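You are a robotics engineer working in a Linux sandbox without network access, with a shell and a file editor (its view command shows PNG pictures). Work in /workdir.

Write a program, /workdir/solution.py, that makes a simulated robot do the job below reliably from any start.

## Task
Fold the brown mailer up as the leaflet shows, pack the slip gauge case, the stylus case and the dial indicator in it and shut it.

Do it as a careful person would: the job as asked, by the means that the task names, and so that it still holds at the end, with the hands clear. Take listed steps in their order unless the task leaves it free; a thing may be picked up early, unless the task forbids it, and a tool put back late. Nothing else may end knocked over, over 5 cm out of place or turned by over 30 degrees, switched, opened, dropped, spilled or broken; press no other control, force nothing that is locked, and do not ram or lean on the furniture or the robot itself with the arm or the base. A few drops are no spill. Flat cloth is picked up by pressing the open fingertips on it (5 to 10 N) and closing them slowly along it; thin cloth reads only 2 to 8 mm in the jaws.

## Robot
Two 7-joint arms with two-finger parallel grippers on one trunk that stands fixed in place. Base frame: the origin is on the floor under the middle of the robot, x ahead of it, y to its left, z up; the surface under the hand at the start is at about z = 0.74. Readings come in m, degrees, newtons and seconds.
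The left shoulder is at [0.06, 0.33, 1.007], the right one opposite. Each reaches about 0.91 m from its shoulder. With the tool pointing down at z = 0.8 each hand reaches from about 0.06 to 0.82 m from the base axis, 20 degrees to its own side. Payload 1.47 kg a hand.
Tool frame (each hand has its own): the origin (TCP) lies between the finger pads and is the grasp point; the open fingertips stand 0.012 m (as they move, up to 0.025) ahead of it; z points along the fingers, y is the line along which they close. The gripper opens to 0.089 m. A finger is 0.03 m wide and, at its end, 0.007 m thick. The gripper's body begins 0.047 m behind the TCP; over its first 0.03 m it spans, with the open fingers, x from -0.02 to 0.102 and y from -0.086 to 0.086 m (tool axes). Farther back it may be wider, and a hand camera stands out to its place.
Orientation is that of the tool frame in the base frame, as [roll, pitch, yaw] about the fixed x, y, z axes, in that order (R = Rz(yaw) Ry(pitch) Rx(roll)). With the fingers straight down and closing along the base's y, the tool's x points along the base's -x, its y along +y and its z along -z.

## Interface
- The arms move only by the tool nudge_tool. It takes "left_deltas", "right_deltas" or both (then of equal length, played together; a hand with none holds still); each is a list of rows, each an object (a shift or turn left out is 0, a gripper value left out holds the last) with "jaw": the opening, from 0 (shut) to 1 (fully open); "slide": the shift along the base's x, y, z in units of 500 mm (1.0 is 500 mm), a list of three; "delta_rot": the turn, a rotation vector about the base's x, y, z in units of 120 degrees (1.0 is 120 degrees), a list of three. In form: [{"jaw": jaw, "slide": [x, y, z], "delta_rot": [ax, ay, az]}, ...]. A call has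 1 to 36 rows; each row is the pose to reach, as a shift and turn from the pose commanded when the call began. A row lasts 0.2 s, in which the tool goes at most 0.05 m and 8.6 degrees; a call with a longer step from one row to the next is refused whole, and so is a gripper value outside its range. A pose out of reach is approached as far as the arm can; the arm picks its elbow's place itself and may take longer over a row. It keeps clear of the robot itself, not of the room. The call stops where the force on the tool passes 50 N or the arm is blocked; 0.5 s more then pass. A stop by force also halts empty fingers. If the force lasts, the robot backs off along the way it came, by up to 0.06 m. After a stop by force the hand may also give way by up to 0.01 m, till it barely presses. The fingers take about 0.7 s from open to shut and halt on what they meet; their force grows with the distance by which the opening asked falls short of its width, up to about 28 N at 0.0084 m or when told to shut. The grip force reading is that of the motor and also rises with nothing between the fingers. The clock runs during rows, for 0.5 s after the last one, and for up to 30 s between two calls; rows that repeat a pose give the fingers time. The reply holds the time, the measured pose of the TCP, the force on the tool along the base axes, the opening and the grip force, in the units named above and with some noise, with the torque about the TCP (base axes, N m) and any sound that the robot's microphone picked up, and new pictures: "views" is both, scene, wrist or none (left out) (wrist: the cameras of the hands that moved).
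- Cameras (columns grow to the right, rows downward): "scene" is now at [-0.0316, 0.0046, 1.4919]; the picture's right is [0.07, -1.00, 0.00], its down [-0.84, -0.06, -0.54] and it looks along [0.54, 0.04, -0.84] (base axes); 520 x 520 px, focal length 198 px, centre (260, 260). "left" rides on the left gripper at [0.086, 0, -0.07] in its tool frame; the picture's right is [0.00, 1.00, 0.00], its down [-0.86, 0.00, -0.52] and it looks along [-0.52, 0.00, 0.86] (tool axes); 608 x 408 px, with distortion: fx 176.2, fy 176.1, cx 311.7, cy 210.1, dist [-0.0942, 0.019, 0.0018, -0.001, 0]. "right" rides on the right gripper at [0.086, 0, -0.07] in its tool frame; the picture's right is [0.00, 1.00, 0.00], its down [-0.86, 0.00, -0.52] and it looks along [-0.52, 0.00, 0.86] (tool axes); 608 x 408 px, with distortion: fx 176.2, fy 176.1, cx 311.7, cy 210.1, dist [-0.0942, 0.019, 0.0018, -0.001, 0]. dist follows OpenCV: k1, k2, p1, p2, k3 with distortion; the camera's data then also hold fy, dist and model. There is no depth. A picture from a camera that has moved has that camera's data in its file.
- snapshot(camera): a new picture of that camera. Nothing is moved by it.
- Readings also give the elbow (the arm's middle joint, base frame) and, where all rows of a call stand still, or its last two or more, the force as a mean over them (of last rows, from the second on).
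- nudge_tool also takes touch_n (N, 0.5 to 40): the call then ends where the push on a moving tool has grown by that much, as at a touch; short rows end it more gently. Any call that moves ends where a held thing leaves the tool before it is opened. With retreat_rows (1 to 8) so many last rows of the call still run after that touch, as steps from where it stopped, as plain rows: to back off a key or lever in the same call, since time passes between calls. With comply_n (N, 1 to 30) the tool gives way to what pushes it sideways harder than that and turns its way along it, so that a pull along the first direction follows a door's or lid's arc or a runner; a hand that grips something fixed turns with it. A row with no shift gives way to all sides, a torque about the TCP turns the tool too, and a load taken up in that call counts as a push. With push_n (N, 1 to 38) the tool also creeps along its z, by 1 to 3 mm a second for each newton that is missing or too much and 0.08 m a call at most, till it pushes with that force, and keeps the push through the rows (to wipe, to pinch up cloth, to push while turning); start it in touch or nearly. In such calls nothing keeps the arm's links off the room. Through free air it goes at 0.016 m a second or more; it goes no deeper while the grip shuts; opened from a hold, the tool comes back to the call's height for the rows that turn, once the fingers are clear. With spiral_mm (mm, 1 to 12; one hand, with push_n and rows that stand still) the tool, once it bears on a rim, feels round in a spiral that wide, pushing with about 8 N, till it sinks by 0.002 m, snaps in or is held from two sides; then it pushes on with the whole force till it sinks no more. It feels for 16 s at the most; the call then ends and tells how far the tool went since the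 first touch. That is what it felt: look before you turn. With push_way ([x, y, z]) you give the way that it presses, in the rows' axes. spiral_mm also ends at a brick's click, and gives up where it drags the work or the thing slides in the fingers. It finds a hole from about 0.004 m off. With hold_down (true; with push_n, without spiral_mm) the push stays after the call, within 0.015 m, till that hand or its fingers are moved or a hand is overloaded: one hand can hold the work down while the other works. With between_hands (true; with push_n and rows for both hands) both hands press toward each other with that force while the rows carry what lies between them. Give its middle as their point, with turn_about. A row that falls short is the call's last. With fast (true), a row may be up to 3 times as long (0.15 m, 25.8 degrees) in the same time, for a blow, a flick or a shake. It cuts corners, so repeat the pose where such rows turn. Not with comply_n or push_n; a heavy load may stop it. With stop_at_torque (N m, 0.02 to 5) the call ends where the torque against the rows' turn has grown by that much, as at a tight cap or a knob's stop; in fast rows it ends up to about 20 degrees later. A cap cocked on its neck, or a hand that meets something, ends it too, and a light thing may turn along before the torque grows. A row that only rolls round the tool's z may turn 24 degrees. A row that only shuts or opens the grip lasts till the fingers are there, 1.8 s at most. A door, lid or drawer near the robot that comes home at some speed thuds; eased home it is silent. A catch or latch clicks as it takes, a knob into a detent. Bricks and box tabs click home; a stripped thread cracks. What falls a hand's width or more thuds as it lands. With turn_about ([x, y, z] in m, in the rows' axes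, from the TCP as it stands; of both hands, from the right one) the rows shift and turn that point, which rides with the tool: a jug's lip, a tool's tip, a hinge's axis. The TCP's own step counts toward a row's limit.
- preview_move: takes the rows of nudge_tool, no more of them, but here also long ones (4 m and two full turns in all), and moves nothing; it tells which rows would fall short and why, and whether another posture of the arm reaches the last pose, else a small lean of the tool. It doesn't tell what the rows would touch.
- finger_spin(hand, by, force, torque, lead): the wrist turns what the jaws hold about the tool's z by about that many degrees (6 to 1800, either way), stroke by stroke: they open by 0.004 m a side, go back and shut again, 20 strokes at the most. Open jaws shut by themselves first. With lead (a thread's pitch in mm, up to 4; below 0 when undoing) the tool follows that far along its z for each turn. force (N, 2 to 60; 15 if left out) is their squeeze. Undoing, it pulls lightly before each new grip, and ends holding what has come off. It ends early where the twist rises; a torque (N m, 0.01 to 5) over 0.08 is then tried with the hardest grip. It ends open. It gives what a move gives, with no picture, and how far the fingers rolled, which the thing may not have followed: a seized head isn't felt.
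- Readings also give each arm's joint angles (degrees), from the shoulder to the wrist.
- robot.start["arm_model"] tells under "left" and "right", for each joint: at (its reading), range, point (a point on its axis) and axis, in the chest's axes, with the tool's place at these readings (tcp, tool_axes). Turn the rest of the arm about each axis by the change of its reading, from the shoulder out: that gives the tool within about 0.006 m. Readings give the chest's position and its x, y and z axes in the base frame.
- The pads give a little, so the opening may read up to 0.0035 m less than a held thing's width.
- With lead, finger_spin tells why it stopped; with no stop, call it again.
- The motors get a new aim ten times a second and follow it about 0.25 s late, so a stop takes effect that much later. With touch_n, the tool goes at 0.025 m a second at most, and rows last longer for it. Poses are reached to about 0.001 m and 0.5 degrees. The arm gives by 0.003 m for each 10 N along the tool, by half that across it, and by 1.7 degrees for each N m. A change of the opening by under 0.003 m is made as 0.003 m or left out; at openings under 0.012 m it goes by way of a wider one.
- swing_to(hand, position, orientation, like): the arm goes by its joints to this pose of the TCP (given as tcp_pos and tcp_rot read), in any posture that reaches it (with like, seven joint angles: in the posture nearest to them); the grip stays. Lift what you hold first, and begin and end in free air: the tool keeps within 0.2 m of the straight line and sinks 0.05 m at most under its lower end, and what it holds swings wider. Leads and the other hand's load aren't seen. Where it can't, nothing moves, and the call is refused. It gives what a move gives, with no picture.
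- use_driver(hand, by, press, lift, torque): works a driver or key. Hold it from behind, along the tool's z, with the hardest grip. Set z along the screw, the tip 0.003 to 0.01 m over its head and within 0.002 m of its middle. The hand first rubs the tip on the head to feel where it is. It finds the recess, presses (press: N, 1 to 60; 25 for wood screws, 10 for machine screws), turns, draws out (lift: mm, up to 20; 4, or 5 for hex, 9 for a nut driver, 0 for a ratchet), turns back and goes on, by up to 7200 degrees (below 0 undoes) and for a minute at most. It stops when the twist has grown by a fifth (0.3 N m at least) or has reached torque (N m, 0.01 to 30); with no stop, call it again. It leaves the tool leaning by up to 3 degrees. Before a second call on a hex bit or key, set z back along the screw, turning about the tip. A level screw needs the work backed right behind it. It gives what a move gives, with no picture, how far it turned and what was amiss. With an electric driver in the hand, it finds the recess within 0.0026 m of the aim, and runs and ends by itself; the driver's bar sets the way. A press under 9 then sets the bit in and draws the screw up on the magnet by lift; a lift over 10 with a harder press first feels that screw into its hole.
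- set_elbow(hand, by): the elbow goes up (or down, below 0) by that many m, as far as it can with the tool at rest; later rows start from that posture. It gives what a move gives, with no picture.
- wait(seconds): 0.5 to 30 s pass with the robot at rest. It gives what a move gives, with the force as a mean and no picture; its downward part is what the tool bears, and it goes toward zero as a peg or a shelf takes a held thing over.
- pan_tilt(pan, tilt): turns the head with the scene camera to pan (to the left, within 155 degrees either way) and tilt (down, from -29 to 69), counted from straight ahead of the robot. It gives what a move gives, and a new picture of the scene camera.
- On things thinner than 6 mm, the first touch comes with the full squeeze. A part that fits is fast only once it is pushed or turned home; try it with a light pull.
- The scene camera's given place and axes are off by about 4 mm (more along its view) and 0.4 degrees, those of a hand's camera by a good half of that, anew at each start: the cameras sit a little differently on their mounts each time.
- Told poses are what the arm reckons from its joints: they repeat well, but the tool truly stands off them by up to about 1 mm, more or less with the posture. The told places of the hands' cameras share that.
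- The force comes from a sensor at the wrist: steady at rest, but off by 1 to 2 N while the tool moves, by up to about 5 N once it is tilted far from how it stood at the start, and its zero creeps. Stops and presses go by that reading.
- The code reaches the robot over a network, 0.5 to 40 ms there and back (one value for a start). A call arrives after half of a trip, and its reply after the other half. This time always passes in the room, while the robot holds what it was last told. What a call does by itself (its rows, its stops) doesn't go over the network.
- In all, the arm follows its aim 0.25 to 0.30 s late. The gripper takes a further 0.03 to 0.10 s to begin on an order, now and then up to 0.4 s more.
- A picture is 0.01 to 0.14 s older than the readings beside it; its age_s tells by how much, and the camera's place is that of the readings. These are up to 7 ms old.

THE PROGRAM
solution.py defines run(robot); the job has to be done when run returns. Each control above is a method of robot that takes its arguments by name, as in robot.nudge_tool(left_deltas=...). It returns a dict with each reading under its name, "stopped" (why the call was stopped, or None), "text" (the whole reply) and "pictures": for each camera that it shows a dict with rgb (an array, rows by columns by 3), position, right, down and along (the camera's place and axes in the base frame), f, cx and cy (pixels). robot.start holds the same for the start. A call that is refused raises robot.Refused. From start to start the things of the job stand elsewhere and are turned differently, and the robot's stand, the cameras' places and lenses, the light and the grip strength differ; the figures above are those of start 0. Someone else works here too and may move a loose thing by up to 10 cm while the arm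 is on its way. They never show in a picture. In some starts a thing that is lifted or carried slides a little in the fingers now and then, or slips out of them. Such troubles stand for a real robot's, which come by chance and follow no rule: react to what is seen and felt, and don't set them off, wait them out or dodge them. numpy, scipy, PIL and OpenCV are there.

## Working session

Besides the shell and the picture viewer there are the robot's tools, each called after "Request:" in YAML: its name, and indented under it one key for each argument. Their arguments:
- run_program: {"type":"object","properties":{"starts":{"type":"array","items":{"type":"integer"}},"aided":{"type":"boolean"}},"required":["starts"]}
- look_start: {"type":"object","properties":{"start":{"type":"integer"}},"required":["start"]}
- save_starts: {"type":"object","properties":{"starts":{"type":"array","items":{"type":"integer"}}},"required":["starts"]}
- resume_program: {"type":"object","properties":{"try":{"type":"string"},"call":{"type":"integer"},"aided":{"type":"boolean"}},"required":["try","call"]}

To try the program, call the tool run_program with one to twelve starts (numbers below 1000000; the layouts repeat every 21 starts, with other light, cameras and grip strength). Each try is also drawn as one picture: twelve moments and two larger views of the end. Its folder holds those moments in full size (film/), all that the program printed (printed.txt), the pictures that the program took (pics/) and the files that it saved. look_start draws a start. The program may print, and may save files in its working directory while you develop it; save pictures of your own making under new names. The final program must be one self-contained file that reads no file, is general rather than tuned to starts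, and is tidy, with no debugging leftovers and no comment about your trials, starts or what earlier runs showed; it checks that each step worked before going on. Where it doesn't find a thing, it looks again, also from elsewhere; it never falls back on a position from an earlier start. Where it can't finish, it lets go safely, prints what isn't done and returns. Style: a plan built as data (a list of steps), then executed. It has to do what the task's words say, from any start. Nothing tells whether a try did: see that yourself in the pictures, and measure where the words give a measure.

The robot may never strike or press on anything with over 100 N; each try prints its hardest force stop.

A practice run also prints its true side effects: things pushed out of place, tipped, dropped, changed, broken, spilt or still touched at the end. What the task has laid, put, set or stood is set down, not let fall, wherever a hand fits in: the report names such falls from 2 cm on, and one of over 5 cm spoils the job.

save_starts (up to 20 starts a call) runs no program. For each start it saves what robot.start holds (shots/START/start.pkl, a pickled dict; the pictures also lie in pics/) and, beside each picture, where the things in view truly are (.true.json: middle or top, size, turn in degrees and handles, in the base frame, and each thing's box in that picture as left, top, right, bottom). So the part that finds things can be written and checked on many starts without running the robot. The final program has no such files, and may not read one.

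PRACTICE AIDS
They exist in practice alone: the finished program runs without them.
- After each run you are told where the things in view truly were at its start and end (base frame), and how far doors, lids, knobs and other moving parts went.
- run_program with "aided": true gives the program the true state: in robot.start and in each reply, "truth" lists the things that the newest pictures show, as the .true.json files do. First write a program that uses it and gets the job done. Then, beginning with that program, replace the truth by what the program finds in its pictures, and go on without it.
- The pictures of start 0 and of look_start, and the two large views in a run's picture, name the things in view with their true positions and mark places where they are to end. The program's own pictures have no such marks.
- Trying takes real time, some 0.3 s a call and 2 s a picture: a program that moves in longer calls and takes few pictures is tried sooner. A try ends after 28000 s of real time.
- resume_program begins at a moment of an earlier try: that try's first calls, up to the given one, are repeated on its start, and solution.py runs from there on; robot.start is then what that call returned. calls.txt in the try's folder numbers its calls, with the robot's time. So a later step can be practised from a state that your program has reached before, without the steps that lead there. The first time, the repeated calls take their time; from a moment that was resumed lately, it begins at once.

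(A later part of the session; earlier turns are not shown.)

```bash
cd /workdir; python3 dev/sum.py 047; ls runs/047_start2*; cat runs/047_start2/printed.txt
```

```text
## 047_start11
0 site [495. -40. -90.] 364 0
1   items {'slip': None, 'styl': array([ 663., -304.,   15.]), 'dial': array([601., 177., 345.])}
1   items {'slip': None, 'styl': array([ 527., -496.,  -56.]), 'dial': array([602., 178., 345.])}
1   items {'slip': None, 'styl': array([ 526., -496.,  -56.]), 'dial': array([589., 408., 240.])}
1   items {'slip': None, 'styl': array([ 526., -495.,  -56.]), 'dial': array([589., 407., 240.])}
1   items {'slip': None, 'styl': array([ 527., -496.,  -55.]), 'dial': array([589., 407., 240.])}
2 mounts {'scene': array([[0., 0., 0.],
4   astray right [ 2.7 -4.9  1.2] 0.6 5.4 161.3
4 under t161 L(-76,-73,41)F(-4,-3,-1)w4 R(105,208,19)F(5,2,0)w0 B(-22,2,6;5)t2 rlw=16 
4 hold t168 L(-28,-8,5)F(-5,-6,23)w0 R(100,205,18)F(-0,-0,-0)w0 B(-14,6,1;7)  
4   astray right [-2.1  5.   0.1] 0.3 0.6 172.8
4 eased t173 L(-28,-8,5)F(-4,-6,22)w0 R(87,179,75)F(0,-1,-0)w0 B(-14,6,1;7)  
17   packed slip gauge case (array([61.,  2., 12.]), -90, 0)
18   packed stylus case (array([22.,  2., 11.]), -90, 0)
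19   packed dial indicator (array([-34.,   8.,  11.]), -89, 0)
20 NOTE skew -0.26301266916789245
23 entered t557 L(-24,-22,85)F(0,-1,3)w45 R(94,11,72)F(1,-0,16)w0 B(-0,7,1;-1) lid=67 tf=116  QLIM
23 end t567 P(496.5,-39.9,-89.7) front wall~89 back wall~89 lid~88  bw=91 fw=89 lid=91 
23 END real 1033
moves ppppss walls [86.2, 88.5] errs -2.8,-1.4 -0.7,-1.2 -0.6,-0.6 -0.9,-0.5 -0.2,-0.8 -0.9,0.4 -1.2,-0.1 -0.3,-0.3 0.5,-0.1 -0.1,-1.4 0.3,-1.9 -0.1,-2.1 0.4,-1.4 -0.3,-1.4
## 047_start12
0 site [495. -10. -90.] 364 0
1   hover slip gauge case [ 624. -298.  -14.] None [ 653. -253.  162.] [ 14.  24. -11. 110.   4.  42.  15.]
1   astray left [-1.8  0.8 -2.7] 0.3 0.5 138.8
2 mounts {'scene': array([[0., 0., 0.],
3   astray left [ 1.8 -0.6 -2.1] 0.2 0.8 174.0
4 eased t207 L(-29,-8,5)F(-4,-4,21)w0 R(91,181,74)F(-0,0,0)w0 B(-6,5,1;3) bw=40 
8 <run_path>.Trouble: the walls do not come upright
8 failed t333 L(-86,-1,21)F(-1,0,3)w4 R(150,-70,179)F(0,-0,0)w89 B(-0,-2,1;-0) bw=84 fw=76 lbe=98 lfe=98 lid=3 
8 END real 638
moves ppsssssss walls [77.0, 84.8] errs 0.2,-0.8 -0.5,-1.3 -0.4,-0.9 -0.7,0.3 -0.3,-0.8 -0.4,-1.6 -0.0,-0.3 -0.1,-1.8
## 047_start13
0 site [475. -60. -90.] 324 0
1 <run_path>.Trouble: the blank does not come to the work place
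1 failed t290 L(-295,-96,228)F(-0,0,-0)w89 R(131,77,228)F(-0,-0,0)w89 B(2,-5,1;0)  
1 END real 388
moves pppppppppppppppp walls  errs 
## 047_start14
0 site [495. -10. -90.] 368 0
1   items {'slip': None, 'styl': array([ 446., -289.,  -54.]), 'dial': array([529., 347., 246.])}
1   items {'slip': None, 'styl': array([ 446., -289.,  -54.]), 'dial': array([534., 439., 234.])}
1   items {'slip': None, 'styl': array([ 456., -472.,  -58.]), 'dial': array([534., 439., 234.])}
1   items {'slip': None, 'styl': array([ 457., -473.,  -58.]), 'dial': array([533., 439., 234.])}
2 mounts {'scene': array([[0., 0., 0.],
4 under t129 L(-74,-71,41)F(-2,-1,-0)w3 R(101,207,18)F(2,1,0)w0 B(-21,3,4;5)t1  
4 under t186 L(-70,-70,44)F(-0,0,-0)w3 R(101,206,18)F(-0,-0,0)w0 B(-15,3,5;3)t2  
4 under t241 L(-74,-72,43)F(-2,-1,-0)w3 R(103,206,18)F(2,0,0)w0 B(-18,3,5;5)t2 lid=1 
4 <run_path>.Trouble: the back wall does not stay up
4 failed t285 L(-144,-60,181)F(0,0,0)w89 R(146,-59,179)F(0,-0,0)w89 B(-1,0,2;0)  
4 END real 462
moves ppps walls  errs -0.5,0.4 -0.3,-0.2 -1.1,0.1 -1.6,-0.0 -0.7,-0.0 -1.7,-0.0 -0.7,-0.0 -1.5,-1.0 -0.6,0.1
## 047_start2
0 site [495. -10. -90.] 368 0
2 mounts {'scene': array([[0., 0., 0.],
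4 eased t157 L(-30,-6,5)F(-5,-4,22)w0 R(91,181,74)F(0,0,-1)w0 B(-5,7,1;3) bw=41 
17   astray right [ 2.1  7.1 10.3] 0.5 13.6 383.1
17 shoved t383 L(-290,-41,200)F(-0,0,-0)w89 R(18,6,22)F(-5,0,13)w44 B(-0,-2,1;-0) 
17   astray right [ -2.6  -7.5 -11.1] 0.8 1.5 385.0
17   packed slip gauge case (array([ 21., -14.,  94.]), -90, 0)
18 shoved t406 L(-289,-38,200)F(-0,0,-0)w89 R(-12,7,22)F(-4,-0,16)w0 B(-1,-1,1;-0) 
18 STOP stopped in row 3 (right hand): the held thing left the tool; the commanded pose is now the measured one
18   packed stylus case (array([ 1., -0., 11.]), -90, 0)
19   packed dial indicator (array([-35.,  -4.,  11.]), 91, 0)
20 bitten t444 L(-118,49,145)F(-3,-0,0)w21 R(117,50,145)F(2,1,0)w23 B(-5,2,2;1) llw=18 rlw=16 
20 pinched t451 L(-107,36,145)F(-3,-0,0)w3 R(107,36,145)F(2,0,-1)w3 B(-1,2,1;5) llw=45 rlw=55 
20 NOTE skew 4.165233149429881
23 entered t495 L(-24,-22,85)F(-0,0,3)w44 R(95,11,70)F(1,-2,15)w0 B(-1,5,1;-0) lid=66 tf=120  QLIM
23 pressed t502 L(-24,-38,77)F(-2,6,9)w73 R(95,11,70)F(1,-2,15)w0 B(-1,5,1;-0) lid=82 tf=96 
23   astray left [-5.6  0.7 -7.6] 1.3 0.3 504.1
23 <run_path>.Trouble: the lid does not stay shut
23 failed t505 L(-115,-55,209)F(0,-0,-1)w70 R(187,-11,203)F(-1,0,-1)w0  tf=96 
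23 END real 952
moves pppss walls [87.7, 89.5] errs -0.4,-1.6 -1.2,-1.4 -1.1,-0.8 -0.9,0.1 0.1,0.2 -0.6,-0.0 0.6,-0.2 0.5,-1.4 -0.1,-2.4 -0.6,-1.3 -0.6,-1.8 -0.3,-1.3
## 047_start21
0 site [495. -10. -90.] 312 0
1   astray left [ -5.2  -1.5 -10.3] 0.1 0.5 23.7
2 mounts {'scene': array([[0., 0., 0.],
3   astray left [ 1.3  1.1 -2.2] 0.2 0.6 105.1
4 eased t139 L(-29,-8,5)F(-5,-4,21)w0 R(92,181,74)F(-0,-0,1)w0 B(-5,4,1;3) bw=40 rlw=3 
17   packed slip gauge case (array([60.,  4., 12.]), 90, 0)
18 STOP stopped in row 7 (right hand): the held thing left the tool; the commanded pose is now the measured one
18   packed stylus case (array([22.,  3., 11.]), -90, 0)
19   packed dial indicator (array([-34.,  -3.,  11.]), 92, 0)
20 pinched t448 L(-107,39,145)F(-1,1,-1)w3 R(107,39,146)F(1,-0,0)w3 B(0,1,2;-3) llw=52 rlw=46 
20   fit 6 [495.9  -8.4 -93.4   2.9  54.   48.5] [0.5 0.5 0.4 0.5 1.5 2.2] 282 67
20 NOTE skew -2.9962828245036945
23 entered t491 L(-23,-22,85)F(0,-1,3)w44 R(94,12,72)F(0,-1,14)w0 B(-1,6,1;-1) lid=66 tf=118  QLIM
23 end t501 P(493.6,-5.1,-88.4) front wall~89 back wall~89 lid~88  bw=91 fw=89 lid=91 
23 END real 940
moves pps walls [87.4, 88.4] errs -0.3,0.8 0.7,0.1 1.0,0.1 1.4,1.3 -0.1,1.7 0.9,0.5 0.7,1.1 0.4,-0.2 0.1,-0.7 0.1,-0.4 1.1,-1.0 0.2,0.2 0.3,0.2
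## 047_start3
0 site [475. -10. -90.] 264 0
1 STOP stopped in row 11 (left hand): the held thing left the tool; the commanded pose is now the measured one
2 mounts {'scene': array([[0., 0., 0.],
3   astray left [ 1.5 -0.2 -2.4] 0.2 0.5 148.1
17   packed slip gauge case (array([60.,  7., 12.]), -88, 0)
18 STOP stopped in row 10 (right hand): the held thing left the tool; the commanded pose is now the measured one
18   packed stylus case (array([22.,  7., 11.]), 94, 0)
19   packed dial indicator (array([-36.,   8.,  11.]), -89, 0)
20 bitten t489 L(-116,50,146)F(-1,0,-0)w22 R(115,49,146)F(0,-1,0)w23 B(5,1,2;-3) llw=21 riw=89 rlw=14 
20 pinched t496 L(-107,37,145)F(-2,-0,0)w3 R(108,36,146)F(3,1,0)w3 B(2,2,1;-6) llw=56 riw=89 rlw=45 
20 NOTE skew -4.879929349397898
23 end t552 P(476.6,-12.1,-88.7) front wall~89 back wall~89 lid~87  bw=91 fw=89 liw=88 lid=91 riw=89 rwt=90 
23 END real 1031
moves pppsss walls [88.3, 89.8] errs -0.9,-0.5 -1.5,-1.3 -1.4,-0.8 -0.1,-0.5 -0.5,-1.1 0.1,-1.4 -0.0,-1.5 -0.3,-2.0 -0.3,-2.0 -0.4,-1.8 -0.1,-1.8 -0.7,-1.7 0.0,-1.6
## 047_start34
0 site [470. -60. -90.] 316 0
1   hover stylus case [ 651. -335.   -9.] None [ 555. -342.  172.] [  6.  28.  -7. 103.   3.  44.   6.]
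1   items {'slip': array([ 453., -524.,  -58.]), 'styl': None, 'dial': array([434., 214.,  99.])}
1   items {'slip': array([ 454., -524.,  -58.]), 'styl': None, 'dial': array([458., 389.,  57.])}
1   items {'slip': array([ 454., -524.,  -58.]), 'styl': None, 'dial': array([457., 388.,  57.])}
2 mounts {'scene': array([[0., 0., 0.],
3 STOP stopped in row 4 (right hand): the force on the tool passed its limit at 50 N (the readings are from after the stop); the commanded pose is now the measured one
3 <run_path>.Trouble: stopped in row 4 (right hand): the force on the tool passed its limit at 50 N (the readings are from after the stop); the commanded pose is now the measured one
3 failed t135 L(-32,-127,26)F(-0,0,0)w0 R(-15,52,6)F(-1,0,3)w0 B(-1,10,1;-0) fw=4 
3 END real 202
moves ppps walls  errs -1.1,0.0 -0.1,-0.8
## 047_start5
0 site [495. -10. -90.] 312 0
1   hover dial indicator [770. 335.  66.] None [643. 429. -29.] [   8.   50.   -9.   66.    0.   62. -112.]
1 <run_path>.Trouble: the left hand fell short by 351 mm and 51 degrees
1 failed t57 L(-192,291,264)F(-0,0,-0)w89 R(257,-150,280)F(0,0,0)w89 B(0,1,1;-0)  
1 END real 96
moves pp walls  errs 
## 047_start7
0 site [495. -10. -90.] 316 0
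1   items {'slip': array([ 470., -471.,  -57.]), 'styl': None, 'dial': array([562., 440.,  54.])}
1   items {'slip': array([ 470., -471.,  -57.]), 'styl': None, 'dial': array([562., 440.,  54.])}
2 mounts {'scene': array([[0., 0., 0.],
4 eased t139 L(-30,-7,5)F(-4,-4,22)w0 R(91,182,75)F(0,-0,0)w0 B(-5,6,1;3) bw=40 rlw=3 
17   packed slip gauge case (array([60.,  4., 12.]), -90, 0)
18   packed stylus case (array([23.,  2., 11.]), 90, 0)
19   packed dial indicator (array([-35.,  -5.,  11.]), 92, 0)
20 pinched t436 L(-107,39,146)F(1,0,0)w3 R(106,39,146)F(-1,0,-0)w3 B(-0,3,2;-5) llw=54 rlw=45 
20 NOTE skew -4.251007883741764
21 astride t454 L(-87,-25,82)F(-0,0,1)w3 R(59,-63,159)F(-0,-0,0)w40 B(-1,5,2;0) 
23 entered t482 L(-24,-22,84)F(-1,-2,4)w44 R(94,12,68)F(4,-2,16)w0 B(-3,7,1;-1) lid=68 tf=116  QLIM
23 end t492 P(498.2,-5.0,-89.2) front wall~89 back wall~89 lid~87  bw=91 fw=89 lid=91 
23 END real 933
moves ppps walls [87.8, 87.9] errs -0.1,-1.9 0.4,0.0 0.8,-0.4 1.1,-0.2 0.5,0.3 1.0,-0.4 1.1,-1.6 0.9,-1.7 0.8,-1.1 0.7,-0.9 0.8,-1.3 0.7,-1.0
## 047_start8
0 site [495. -10. -90.] 264 0
1   astray right [-1.  -1.6 -2.3] 0.3 0.5 86.9
2 mounts {'scene': array([[0., 0., 0.],
4 eased t154 L(-30,-7,5)F(-5,-4,22)w0 R(92,182,75)F(3,3,-3)w0 B(-5,5,1;3) bw=40 
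17   packed slip gauge case (array([60.,  5., 12.]), -90, 0)
18   packed stylus case (array([23.,  3., 11.]), -90, 0)
19   packed dial indicator (array([-35.,   9.,  11.]), -91, 0)
20 NOTE skew 0.8124906184041691
23 entered t487 L(-24,-21,85)F(1,-1,3)w44 R(95,11,69)F(3,1,16)w0 B(-1,6,1;-1) lid=67 tf=118  QLIM
23 end t497 P(494.2,-6.4,-90.3) front wall~89 back wall~89 lid~89  bw=91 fw=89 
23 END real 941
moves pppss walls [88.3, 90.7] errs 0.9,1.7 0.7,0.6 1.5,-0.3 0.7,1.1 0.3,1.0 1.2,0.2 0.3,-0.4 1.2,-0.9 1.8,-1.8 1.5,-1.2 0.8,-0.7 1.4,-0.9
## 047_start9
0 site [495. -10. -90.] 308 0
1   items {'slip': array([ 484., -468.,  -57.]), 'styl': None, 'dial': array([544., 449.,  57.])}
2 mounts {'scene': array([[0., 0., 0.],
4 under t125 L(-75,-72,42)F(-4,-1,-0)w3 R(103,206,18)F(4,1,0)w0 B(-21,3,6;5)t2 rlw=4 
4 under t181 L(-75,-72,42)F(-4,-1,-0)w3 R(104,207,20)F(4,2,-0)w0 B(-20,3,6;5)t2 rlw=5 
4 under t236 L(-75,-71,42)F(-4,-1,-0)w3 R(103,206,18)F(5,2,0)w0 B(-21,3,7;5)t2 rlw=3 
4 <run_path>.Trouble: the back wall does not stay up
4 failed t278 L(-145,-60,181)F(0,0,0)w89 R(145,-60,179)F(1,0,0)w89 B(-1,-0,2;0)  
4 END real 455
moves ppps walls  errs 1.4,1.8 -1.0,-1.4 -0.5,-0.9 -1.4,-0.3 -1.2,-0.7 -0.6,-0.2 -0.5,-0.6 -1.4,0.1 -1.2,-0.4
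runs/047_start2:
calls.txt
film
film.png
log.txt
pics
printed.txt
solution.py
states.txt
truths.txt

runs/047_start21:
calls.txt
film
film.png
log.txt
pics
printed.txt
solution.py
states.txt
truths.txt
Could not shut the lid: the lid does not stay shut.
Not done: shut the lid.
```

```bash
cd /workdir; python3 dev/sum.py 047_start2/ 17 18 2>/dev/null; grep -n -A22 '^== 17' runs/047_start2/log.txt | cut -c1-260; echo; grep -n -A12 '^== 17' runs/047_start8/log.txt | cut -c1-260
```

```text
138:== 17 pack the slip gauge case call 192 t361 real 690
139-  fit 1 [496.4 -10.1 -89.9] [0.5 0.4 0.3] 279 7
140-looked t364 P(496.4,-10.1,-89.9) front wall~89 back wall~89 lid~6 B(-0.1,-2.4,1.0;-0) bw=89 fw=89 rbe=90 rfe=90 
141-  hover slip gauge case [ 489. -470.  -57.] [ 487.  -472.2  -54.9] [ 486. -470.  125.] [  -3.    4.  -13.  138.  -11.   31. -129.]
142-gripped t371 L(-289,-41,200)F(-0,0,0)w89 R(462,-9,3)F(-0,0,0)w44 B(-0,-2,1;-0) lbe=90 lfe=90 
143-inside t376 L(-290,-41,200)F(-0,0,-0)w89q[10,-13,-3,133,-1,60,-137] R(24,4,29)F(-0,0,-2)w44q[22,22,13,123,-22,29,-128] B(-0,-2,1;-0) lbe=90 rbe=90 rfe=90 
144-set t379 L(-290,-41,200)F(-0,-0,-0)w89 R(23,5,6)F(-0,1,-0)w44 B(-0,-2,1;-0) lbe=90 lfe=90 rbe=90 rfe=90 
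145-  astray right [ 2.1  7.1 10.3] 0.5 13.6 383.1
146-shoved t383 L(-290,-41,200)F(-0,0,-0)w89 R(18,6,22)F(-5,0,13)w44 B(-0,-2,1;-0) lbe=90 rbe=90 rfe=90 
147-  astray right [ -2.6  -7.5 -11.1] 0.8 1.5 385.0
148-  packed slip gauge case (array([ 21., -14.,  94.]), -90, 0)
149-== 18 pack the stylus case call 207 t385 real 724
150-  fit 1 [495.3  -9.6 -89.7] [0.5 0.4 0.3] 270 9
151-looked t387 P(495.3,-9.6,-89.7) front wall~89 back wall~89 lid~6 B(-0.6,-1.3,1.0;-0) fw=89 rbe=90 rfe=90 
152-  hover stylus case [ 607. -469.  -55.] [ 610.3 -477.7  -55.7] [ 609. -476.  125.] [  -4.   22.   -9.  114.   -6.   38. -132.]
153-gripped t395 L(-289,-37,200)F(-0,0,-0)w89 R(468,113,4)F(-0,0,-0)w30 B(-1,-1,1;-0) lbe=90 lfe=90 
154-inside t400 L(-289,-37,200)F(-1,-0,-0)w89q[10,-12,-3,133,-1,60,-137] R(-0,5,30)F(-1,0,-1)w30q[24,24,14,119,-23,31,-125] B(-1,-1,1;-0) lbe=90 lfe=90 rbe=90 
155-set t402 L(-289,-37,200)F(-0,-0,-0)w89 R(-1,5,25)F(-0,-0,-0)w30 B(-1,-1,1;-0) lbe=90 lfe=90 rbe=90 
156-shoved t406 L(-289,-38,200)F(-0,0,-0)w89 R(-12,7,22)F(-4,-0,16)w0 B(-1,-1,1;-0) lbe=90 lfe=90 rbe=90 
157-STOP stopped in row 3 (right hand): the held thing left the tool; the commanded pose is now the measured one
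158-  packed stylus case (array([ 1., -0., 11.]), -90, 0)
159-== 19 pack the dial indicator call 223 t408 real 756
160-  fit 1 [495.9  -9.6 -89.8] [0.5 0.4 0.3] 281 7

140:== 17 pack the slip gauge case call 193 t353 real 686
141-  fit 1 [495.8  -9.2 -90.1] [0.5 0.4 0.3] 295 14
142-looked t355 P(495.8,-9.2,-90.1) front wall~89 back wall~89 lid~7 B(1.8,-1.8,1.0;0) bw=90 fw=89 lid=2 rbe=90 rfe=90 
143-  hover slip gauge case [ 382. -478.  -56.] [ 381.  -475.8  -55.8] [ 380. -475.  124.] [  -9.  -15.  -15.  158.  -19.   29. -132.]
144-gripped t362 L(-289,-41,201)F(0,1,-0)w89 R(466,-114,3)F(0,-0,-0)w44 B(2,-2,1;0) lbe=90 lfe=90 lid=2 rfe=90 
145-inside t368 L(-289,-41,201)F(-0,1,-0)w89q[10,-12,-3,132,-1,60,-137] R(23,5,29)F(1,-0,-2)w44q[28,22,8,123,-18,28,-131] B(2,-2,1;0) lid=2 rbe=90 rfe=90 
146-set t370 L(-289,-41,201)F(0,1,-0)w89 R(24,5,6)F(0,0,-0)w44 B(2,-2,1;0) lbe=90 lid=2 rbe=90 rfe=90 
147-shoved t375 L(-289,-41,201)F(-0,0,-0)w89 R(24,3,11)F(0,0,-0)w0 B(2,-2,1;0) lid=2 rbe=90 rfe=90 
148-  packed slip gauge case (array([60.,  5., 12.]), -90, 0)
149-== 18 pack the stylus case call 208 t377 real 718
150-  fit 1 [495.2  -9.5 -89.9] [0.5 0.4 0.3] 281 12
151-looked t379 P(495.2,-9.5,-89.9) front wall~89 back wall~89 lid~7 B(1.5,-1.2,1.0;-0) bw=90 fw=89 lid=2 rbe=90 rfe=90 
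152-  hover stylus case [ 527. -474.  -55.] [ 529.6 -475.4  -55.2] [ 528. -475.  125.] [  -2.   10.  -13.  131.   -8.   32. -132.]
```

```bash
cd /workdir; grep -h -E '^(beside|under|pinched|brought)' runs/047_start{9,14,8,7}/log.txt | sed 's/q\[[^]]*\]//g' | head -40 | cut -c1-200; echo; grep -h -E '^(under)' runs/046*/log.txt runs/047*/log.txt | cut -c1-200
```

```text
pinched t120 L(-61,-70,39)F(0,1,2)w3 R(221,60,150)F(1,0,-0)w0 B(-1,2,2;-0) fw=75 
brought t121 L(-63,-70,39)F(-1,-0,4)w3 R(219,49,150)F(0,0,-0)w0 B(-2,1,1;0)  
beside t123 L(-62,-70,39)F(1,0,2)w3 R(171,205,18)F(0,-0,0)w0 B(-2,1,2;0)  
under t125 L(-75,-72,42)F(-4,-1,-0)w3 R(103,206,18)F(4,1,0)w0 B(-21,3,6;5)t2 rlw=4 
pinched t176 L(-62,-70,39)F(-0,0,2)w3 R(219,59,151)F(0,0,-0)w0 B(-1,1,2;0) fw=76 
brought t176 L(-62,-70,39)F(-0,0,2)w3 R(214,70,151)F(0,-0,-0)w0 B(-2,2,1;0)  
beside t179 L(-62,-70,39)F(-0,-1,3)w3 R(170,205,19)F(1,0,-0)w0 B(-1,1,1;0)  
under t181 L(-75,-72,42)F(-4,-1,-0)w3 R(104,207,20)F(4,2,-0)w0 B(-20,3,6;5)t2 rlw=5 
pinched t231 L(-62,-71,38)F(0,-1,2)w3 R(220,59,150)F(0,0,0)w0 B(-2,-1,2;1) fw=76 
brought t232 L(-62,-70,38)F(-0,-1,4)w3 R(216,69,150)F(-0,0,-0)w0 B(-2,0,2;0)  
beside t234 L(-62,-71,38)F(0,-1,3)w3 R(170,205,19)F(1,-0,0)w0 B(-1,0,2;0)  
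under t236 L(-75,-71,42)F(-4,-1,-0)w3 R(103,206,18)F(5,2,0)w0 B(-21,3,7;5)t2 rlw=3 
pinched t124 L(-61,-69,38)F(-0,1,2)w3 R(220,60,150)F(-0,-0,0)w0 B(-0,2,2;1) fw=76 
brought t124 L(-62,-69,37)F(1,0,1)w3 R(226,65,150)F(-0,-0,0)w0 B(0,1,2;0)  
beside t127 L(-62,-70,38)F(-1,-1,4)w3 R(171,205,19)F(-0,-0,-0)w0 B(-1,0,1;0)  
under t129 L(-74,-71,41)F(-2,-1,-0)w3 R(101,207,18)F(2,1,0)w0 B(-21,3,4;5)t1  
pinched t180 L(-62,-70,39)F(0,-0,2)w3 R(219,60,150)F(-0,-0,0)w0 B(-1,1,2;-0) fw=76 
brought t181 L(-62,-69,38)F(-0,1,3)w3 R(213,67,150)F(-0,-0,0)w0 B(-2,2,2;0)  
beside t183 L(-62,-70,39)F(1,0,2)w3 R(170,206,18)F(0,0,0)w0 B(-1,0,1;0)  
under t186 L(-70,-70,44)F(-0,0,-0)w3 R(101,206,18)F(-0,-0,0)w0 B(-15,3,5;3)t2  
pinched t236 L(-62,-70,38)F(0,1,1)w3 R(220,60,150)F(-0,-0,0)w0 B(0,1,2;1) fw=76 
brought t237 L(-63,-70,38)F(0,0,3)w3 R(212,70,150)F(-0,-0,0)w0 B(-1,1,2;0)  
beside t239 L(-63,-71,38)F(-1,-1,4)w3 R(171,205,19)F(-0,-0,0)w0 B(-1,0,2;0)  
under t241 L(-74,-72,43)F(-2,-1,-0)w3 R(103,206,18)F(2,0,0)w0 B(-18,3,5;5)t2 lid=1 
pinched t139 L(-63,-70,38)F(-0,-0,4)w3 R(220,61,150)F(1,1,-1)w0 B(0,1,2;0) fw=75 
brought t140 L(-62,-69,38)F(1,1,2)w3 R(230,69,150)F(1,1,-1)w0 B(1,1,2;0)  
beside t142 L(-63,-70,38)F(0,-0,3)w3 R(170,206,17)F(2,2,-2)w0 B(0,0,2;0)  
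under t144 L(-71,-69,47)F(2,-0,7)w3 R(100,205,17)F(2,3,-2)w0 B(-6,3,21;1)t7 lwt=5 rlw=4 
pinched t194 L(-62,-70,37)F(0,0,0)w3 R(229,-61,140)F(1,1,-1)w0 B(-1,-0,1;0) fw=76 lid=7 
brought t194 L(-62,-63,39)F(-1,-0,2)w3 R(223,-60,140)F(1,2,-1)w0 B(0,0,2;0) bw=75 lid=7 
pinched t230 L(-230,-60,140)F(-0,1,0)w0 R(62,-71,37)F(1,-1,1)w3 B(3,1,1;-0) fw=76 
brought t232 L(-231,-60,140)F(-0,1,0)w0 R(62,-63,38)F(2,-1,3)w3 B(3,1,1;0) lid=3 
beside t286 L(-94,2,12)F(-1,-0,2)w3 R(249,-25,8)F(1,2,-1)w0 B(1,-2,2;0) bw=91 lbe=90 lfe=90 
beside t319 L(-250,-25,8)F(-0,1,1)w0 R(95,-25,35)F(0,-0,-0)w10 B(1,-1,2;0) rbe=90 rfe=90 
pinched t442 L(-106,37,145)F(-2,1,-0)w3 R(107,37,146)F(2,-0,-0)w3 B(0,1,2;0) lbe=90 llw=49 rbe=90 rlw=50 
pinched t123 L(-62,-70,38)F(0,0,1)w3 R(220,60,150)F(0,-0,-0)w0 B(1,2,2;-0) fw=76 
brought t124 L(-62,-69,38)F(0,0,3)w3 R(235,73,150)F(-0,-0,-0)w0 B(1,2,2;0)  
beside t126 L(-62,-70,38)F(0,-0,3)w3 R(170,205,19)F(-0,0,0)w0 B(1,1,1;0)  
under t128 L(-70,-68,48)F(2,-0,7)w3 R(100,205,17)F(0,0,-0)w0 B(-5,4,22;1)t8 lwt=5 rlw=3 
pinched t181 L(-62,-70,38)F(-0,1,2)w3 R(231,-60,139)F(-0,0,0)w0 B(1,1,1;0) fw=76 

under t159 L(-44,-75,49)F(1,1,4)w3 R(101,204,17)F(0,-0,-0)w0 B(-9,3,20;2)t7 lwt=4 rlw=3 
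under t153 L(-43,-74,50)F(1,2,5)w3 R(100,205,18)F(0,-0,1)w0 B(-5,3,23;1)t8 lwt=5 rlw=3 
under t139 L(-44,-75,49)F(-1,0,3)w3 R(100,205,17)F(1,-5,-3)w0 B(-7,2,23;1)t8 lwt=5 rlw=3 
under t160 L(-42,-75,51)F(1,1,5)w3 R(100,205,18)F(0,-0,0)w0 B(-3,2,24;1)t9 lwt=6 
under t168 L(-44,-75,49)F(-0,1,4)w3 R(101,204,17)F(0,0,0)w0 B(-7,2,22;1)t8 lwt=4 rlw=3 
under t208 L(-44,-75,48)F(0,0,2)w3 R(100,205,18)F(1,1,-2)w0 B(-9,1,21;2)t7 lwt=4 rlw=3 
under t216 L(-43,-75,48)F(1,0,4)w3 R(100,205,17)F(0,0,-1)w0 B(-6,2,22;1)t8 lwt=4 rlw=3 
under t161 L(-76,-73,41)F(-4,-3,-1)w4 R(105,208,19)F(5,2,0)w0 B(-22,2,6;5)t2 rlw=16 
under t217 L(-70,-69,48)F(2,0,8)w3 R(102,205,18)F(0,-0,-1)w0 B(-6,3,20;1)t7 lwt=4 rlw=5 
under t195 L(-70,-69,48)F(2,0,5)w3 R(101,204,18)F(0,-0,0)w0 B(-7,2,21;1)t7 lwt=5 rlw=4 
under t129 L(-74,-71,41)F(-2,-1,-0)w3 R(101,207,18)F(2,1,0)w0 B(-21,3,4;5)t1  
under t186 L(-70,-70,44)F(-0,0,-0)w3 R(101,206,18)F(-0,-0,0)w0 B(-15,3,5;3)t2  
under t241 L(-74,-72,43)F(-2,-1,-0)w3 R(103,206,18)F(2,0,0)w0 B(-18,3,5;5)t2 lid=1 
under t145 L(-70,-69,47)F(1,-0,6)w3 R(102,205,18)F(0,0,-0)w0 B(-7,3,20;1)t7 lwt=4 rlw=3 
under t128 L(-70,-70,47)F(1,0,5)w3 R(101,205,17)F(1,-0,-0)w0 B(-6,2,20;1)t7 lwt=4 rlw=4 
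under t170 L(-69,-69,48)F(2,0,7)w3 R(101,205,18)F(0,0,-0)w0 B(-6,3,21;1)t7 lwt=5 rlw=3 
under t128 L(-70,-68,48)F(2,-0,7)w3 R(100,205,17)F(0,0,-0)w0 B(-5,4,22;1)t8 lwt=5 rlw=3 
under t144 L(-71,-69,47)F(2,-0,7)w3 R(100,205,17)F(2,3,-2)w0 B(-6,3,21;1)t7 lwt=5 rlw=4 
under t125 L(-75,-72,42)F(-4,-1,-0)w3 R(103,206,18)F(4,1,0)w0 B(-21,3,6;5)t2 rlw=4 
under t181 L(-75,-72,42)F(-4,-1,-0)w3 R(104,207,20)F(4,2,-0)w0 B(-20,3,6;5)t2 rlw=5 
under t236 L(-75,-71,42)F(-4,-1,-0)w3 R(103,206,18)F(5,2,0)w0 B(-21,3,7;5)t2 rlw=3 
```

```bash
cd /workdir; python3 dev/sum.py 047_start12 7 8 | grep -E '^(7|8) ' | cut -c1-230; python3 dev/sum.py 047_start8 7 8 | grep -E '^(7|8) '| cut -c1-230
```

```text
7 pinched t283 L(-229,-60,139)F(0,0,0)w0q[-16,-8,13,142,45,58,-122] R(62,-70,36)F(0,0,0)w3q[-14,18,54,135,-50,40,-10] B(-0,-1,2;-0) fw=76 
7 brought t284 L(-230,-59,139)F(0,0,1)w0q[-16,-8,13,142,45,58,-122] R(61,-63,38)F(1,0,1)w3q[-16,26,56,126,-39,50,-24] B(-1,-1,2;0) lid=3 
7 backed t289 L(-87,-45,34)F(-1,0,1)w43q[-15,30,20,134,82,59,-160] R(62,-62,38)F(1,-0,1)w3q[-16,26,56,126,-39,50,-24] B(0,0,2;0) lfe=111 
7 squeezed t292 L(-69,-60,33)F(1,1,1)w7 R(61,-63,38)F(-0,-1,1)w3 B(0,-1,2;0) lfe=172 
7 7.2 6.3
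7 backed t300 L(-88,46,33)F(-1,1,1)w42q[-16,38,22,120,81,56,-166] R(62,-63,38)F(1,-1,0)w3q[-16,26,56,126,-39,50,-24] B(0,-1,2;0) bw=90 lbe=111 
7 squeezed t303 L(-70,62,35)F(-2,1,4)w7 R(62,-63,38)F(2,-2,0)w3 B(0,-1,2;0) bw=87 lbe=172 llw=-5 lid=-3 
7 7.2 10.2
8   fit 6 [494.3 -10.  -90.3  70.8] [0.6 0.9 0.3 0.7] 241 2
8 looked t312 P(494.3,-10.0,-90.3) front wall~76 back wall~71 lid~7 B(-0.0,-0.3,2.0;0) bw=74 fw=76 lid=3 
8 astride t314 L(-94,3,32)F(0,0,0)w30q[4,17,25,133,-47,21,-110] R(62,-74,36)F(-0,-0,0)w3q[-10,14,51,139,-58,36,1] B(-0,-1,2;0) bw=74 fw=70 
8    fine [-94.2   2.7  31.6] [0.3 0.1 0.1] 29.7 [70.1, 73.5] [-0.  -1.3  2. ]
8    fine [-94.2   3.1  31.9] [0.2 0.1 0. ] 2.7 [70.1, 73.5] [-0.  -1.3  2. ]
8    fine [-84.7   6.5  25.3] [ 5.7 -5.2 24.1] 3.9 [75.3, 79.4] [-3.   1.7  1. ]
8    fine [-84.4   6.1  24.6] [ 5.9 -5.  25.4] 3.9 [75.8, 80.3] [-3.   1.7  1. ]
8    fine [-83.5   6.   23.7] [ 6.9 -6.5 26.2] 4.5 [76.5, 81.3] [-3.   1.7  1. ]
8    fine [-82.6   5.7  22.7] [ 7.2 -6.3 27.2] 4.5 [77.2, 82.4] [-3.   1.7  1. ]
8    fine [-81.9   5.8  22. ] [ 7.6 -6.  28.1] 4.5 [77.6, 83.0] [-3.   1.7  1. ]
8    fine [-81.9   5.5  21.2] [ 7.5 -5.9 28.7] 4.8 [78.1, 83.8] [-3.   1.7  1. ]
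8    fine [-81.    5.5  20.6] [ 7.7 -5.8 29.9] 4.8 [78.8, 84.8] [-3.   1.7  1. ]
8    fine [-80.8   5.5  20.1] [ 8.2 -5.7 30.7] 5.1 [79.1, 85.3] [-3.   1.7  1. ]
8    fine [-80.5   5.7  19. ] [ 8.4 -5.8 31.8] 5.1 [79.7, 86.2] [-3.   1.7  1. ]
8    fine [-94.8   3.2  20.2] [-0.8 -0.1  1.7] 4.5 [77.0, 84.8] [-10.1   5.7   1. ]
8   fit 6 [500.8  -2.  -88.7  81.3] [0.5 0.7 0.2 0.7] 291 7
8 looked t333 P(500.8,-2.0,-88.7) front wall~88 back wall~81 lid~7 B(-0.1,-1.8,1.0;-0) bw=84 fw=76 lbe=98 lfe=98 lid=3 
8 FAILED Traceback (most recent call last):
8   File "solution.py", line 1444, in run
8     step(job, *arguments)
8     ~~~~^^^^^^^^^^^^^^^^^
8   File "solution.py", line 1114, in square_up
8     require(self.folds['back wall'] > 84, 'the walls do not come upright')
8     ~~~~~~~^^^^^^^^^^^^^^^^^^^^^^^^^^^^^^^^^^^^^^^^^^^^^^^^^^^^^^^^^^^^^^^
8   File "solution.py", line 26, in require
8     raise Trouble(complaint)
8 <run_path>.Trouble: the walls do not come upright
8 
8 failed t333 L(-86,-1,21)F(-1,0,3)w4q[5,19,24,133,-50,20,-108] R(150,-70,179)F(0,-0,0)w89q[3,-9,22,132,4,56,-143] B(-0,-2,1;-0) bw=84 fw=76 lbe=98 lfe=98 lid=3 
8 END real 638
8 
7 pinched t230 L(-230,-60,140)F(-0,1,0)w0q[-16,-9,13,142,45,58,-122] R(62,-71,37)F(1,-1,1)w3q[-11,16,52,136,-48,38,-11] B(3,1,1;-0) fw=76 
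7 brought t232 L(-231,-60,140)F(-0,1,0)w0q[-16,-9,13,142,45,58,-122] R(62,-63,38)F(2,-1,3)w3q[-14,24,54,126,-36,49,-26] B(3,1,1;0) lid=3 
7 backed t236 L(-89,-46,34)F(-0,1,1)w43q[-16,29,21,134,82,59,-161] R(63,-63,38)F(2,-1,3)w3q[-14,24,54,126,-36,49,-25] B(4,1,1;0) lfe=104 
7 squeezed t240 L(-70,-61,33)F(-1,2,1)w7 R(63,-64,38)F(1,-2,4)w3 B(2,0,1;0) lfe=172 
7 6.8 4.4
7 backed t247 L(-88,46,34)F(-1,3,1)w43q[-16,38,22,120,81,56,-166] R(63,-63,38)F(2,-2,4)w3q[-14,24,54,126,-36,49,-26] B(3,0,2;0) bw=91 lbe=104 
7 squeezed t251 L(-71,62,35)F(-2,2,4)w6 R(64,-64,38)F(3,-3,4)w3 B(4,-1,1;0) bw=87 lbe=172 llw=-5 lid=-3 
7 6.5 4.3
8   fit 6 [496.4 -13.7 -90.4  74.1] [0.8 1.  0.4 0.8] 212 6
8 looked t259 P(496.4,-13.7,-90.4) front wall~76 back wall~74 lid~7 B(0.3,-0.4,2.0;0) bw=77 fw=76 lid=3 
8 astride t262 L(-95,3,28)F(0,1,0)w30q[5,18,25,132,-48,21,-110] R(61,-72,37)F(2,-2,4)w3q[-9,15,50,137,-52,37,-6] B(0,1,2;0) fw=73 
8    fine [-94.6   3.1  28.3] [0.4 0.6 0.2] 29.5 [73.1, 76.0] [0.3 0.6 2. ]
8    fine [-94.8   3.1  28.5] [ 0.1  0.8 -0.2] 2.9 [73.1, 76.0] [0.3 0.6 2. ]
8    fine [-87.1   3.2  23.4] [ 2.2 -8.5 23.6] 4.0 [77.5, 80.4] [0.3 0.6 1. ]
8    fine [-93.8   5.7  17.7] [-2.6 -1.6 14.2] 3.2 [82.3, 85.1] [0.3 2.6 1. ]
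8    fine [-92.9   5.7  15.5] [-0.7 -2.2 13.8] 3.2 [84.3, 87.0] [1.3 2.6 1. ]
8    fine [-92.9   5.6  14.1] [-0.9 -2.1 14. ] 3.2 [85.7, 88.3] [1.3 2.6 1. ]
8    fine [-93.1   5.7  13.7] [-1.1 -1.9 13.4] 3.2 [86.5, 89.0] [1.3 2.6 1. ]
8    fine [-93.2   5.8  12. ] [-1.2  0.2 13.1] 3.2 [88.0, 90.5] [1.3 2.6 2. ]
8    fine [-94.7   3.4  12.1] [0.2 1.5 2.2] 2.9 [88.3, 90.7] [0.3 0.6 2. ]
8   fit 6 [497.9 -12.8 -90.3  87. ] [0.4 0.8 0.2 0.7] 283 8
8 looked t278 P(497.9,-12.8,-90.3) front wall~88 back wall~87 lid~7 B(1.2,-0.9,2.0;0) bw=91 fw=88 lid=3 
```

```bash
cd /workdir; python3 dev/sum.py 047_start34 2 3 | grep -E '^(2|3) ' | cut -c1-230; tail -12 runs/047_start34/calls.txt | cut -c1-400; python3 dev/sum.py 047_start8 3 | grep -E '^(3) '| cut -c1-230
```

```text
2 SWING left elbow up [  16.  -20.    1.  120.    0.   80. -148.] [  16.   -20.1    1.   120.3    0.1   79.6 -148.1] 107.8 None
2 SWING right elbow up [  16.  -20.    1.  120.    0.   80. -148.] [  16.2  -19.9    0.8  120.     0.1   79.8 -148.1] 110.0 None
2   fit 1 [461.9 -53.1 -94.7] [0.3 0.5 0.1] 524 17
2 looked t112 P(461.9,-53.1,-94.7)  B(-1.1,0.0,2.0;-0)  
2 mounts {'scene': array([[0., 0., 0.],
2        [0., 0., 0.],
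2        [0., 0., 0.]]), 'left': array([[ 2.05, -0.05, -1.2 ],
2        [-0.07, -0.13,  0.03],
2        [-0.13,  0.11, -0.04]]), 'right': array([[ 2.37,  1.56,  4.79],
2        [-0.07,  0.  ,  0.14],
2        [ 0.08, -0.12, -0.05]])} [462.76 -52.17 -94.85]
2 calibrated t121 P(462.8,-52.2,-94.8)  B(-0.1,-0.8,2.0;-0)  
3 ready t124 L(-30,-150,50)F(0,-0,-0)w0q[32,7,21,137,-4,36,-129] R(-15,42,50)F(-0,0,0)w0q[10,32,16,102,17,58,-46] B(-0,-1,2;-0)  
3 push t132 L(-30,-138,0)F(-2,-12,6)w0 R(-16,47,4)F(2,1,20)w0 B(-1,3,1;-0)  
3 STOP stopped in row 4 (right hand): the force on the tool passed its limit at 50 N (the readings are from after the stop); the commanded pose is now the measured one
3 FAILED         push_n=13, push_way=(self.axes @ -unit(arc((first + last) / 2 - 5))).tolist())
3             ^^^^^^^^^^^^^^^^^^^^^^^^^^^^^^^^^^^^^^^^^^^^^^^^^^^^^^^^^^^^^^^^^^^^^^^^^^^^^^
3   File "solution.py", line 697, in go
3     return self.arms.move({hand: points}, **options)
3            ~~~~~~~~~~~~~~^^^^^^^^^^^^^^^^^^^^^^^^^^^
3   File "solution.py", line 389, in move
3     require('touch_n' in options, stopped)
3     ~~~~~~~^^^^^^^^^^^^^^^^^^^^^^^^^^^^^^^
3   File "solution.py", line 26, in require
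3     raise Trouble(complaint)
3 <run_path>.Trouble: stopped in row 4 (right hand): the force on the tool passed its limit at 50 N (the readings are from after the stop); the commanded pose is now the measured one
3 
3 failed t135 L(-32,-127,26)F(-0,0,0)w0q[30,14,20,133,-7,36,-130] R(-15,52,6)F(-1,0,3)w0q[10,38,15,101,16,54,-48] B(-1,10,1;-0) fw=4 
3 END real 202
3 
79 127.4 s nudge_tool
80 128.7 s nudge_tool
81 130.2 s nudge_tool
82 131.7 s nudge_tool
83 133.1 s nudge_tool
84 134.7 s nudge_tool
85 134.8 s snapshot
86 134.8 s snapshot
87 134.8 s snapshot
88 136.2 s nudge_tool
89 137.5 s nudge_tool
90 139.0 s nudge_tool
3 ready t107 L(-30,-151,50)F(0,0,-0)w0q[29,8,19,136,-4,37,-127] R(-15,42,50)F(-0,0,0)w0q[16,41,12,86,16,66,-48] B(1,1,2;-0)  
3 push t116 L(-30,-134,0)F(-2,-11,5)w0 R(-16,49,3)F(1,2,20)w0 B(-0,8,1;-0)  
3 arc t121 L(-30,-84,60)F(0,0,-0)w0 R(-16,53,4)F(1,6,22)w0 B(-0,12,1;-1) fw=29 
3 over t126 L(-29,-44,31)F(0,-3,2)w0 R(-15,42,3)F(2,6,22)w0 B(0,1,1;-1) fw=134 
3   astray right [ -2.1  -0.7 -15.5] 0.1 0.6 128.8
3   fit 6 [503.3 -19.5 -90.   66.3] [0.5 0.6 0.1 0.6] 581 16
3 looked t132 P(503.3,-19.5,-90.0) front wall~66 B(1.5,-0.3,2.0;0) fw=66 
```

```bash
cd /workdir; ls runs/047_start34/pics | tail -8; ls runs/047_start34/film; python3 - <<'E'
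from PIL import Image
import glob
f=sorted(glob.glob('/workdir/runs/047_start34/pics/*.png'))[-3:]
ims=[Image.open(x).convert('RGB') for x in f]
W=sum(i.width for i in ims); H=max(i.height for i in ims)
o=Image.new('RGB',(W,H)); x=0
for i in ims: o.paste(i,(x,0)); x+=i.width
o.save('/tmp/o.png')
E
```

```text
091_right.json
091_right.png
103_scene.json
103_scene.png
104_left.json
104_left.png
105_right.json
105_right.png
00_0s.png
01_12s.png
02_28s.png
03_42s.png
04_56s.png
05_62s.png
06_77s.png
07_88s.png
08_102s.png
09_115s.png
10_132s.png
11_139s.png
```

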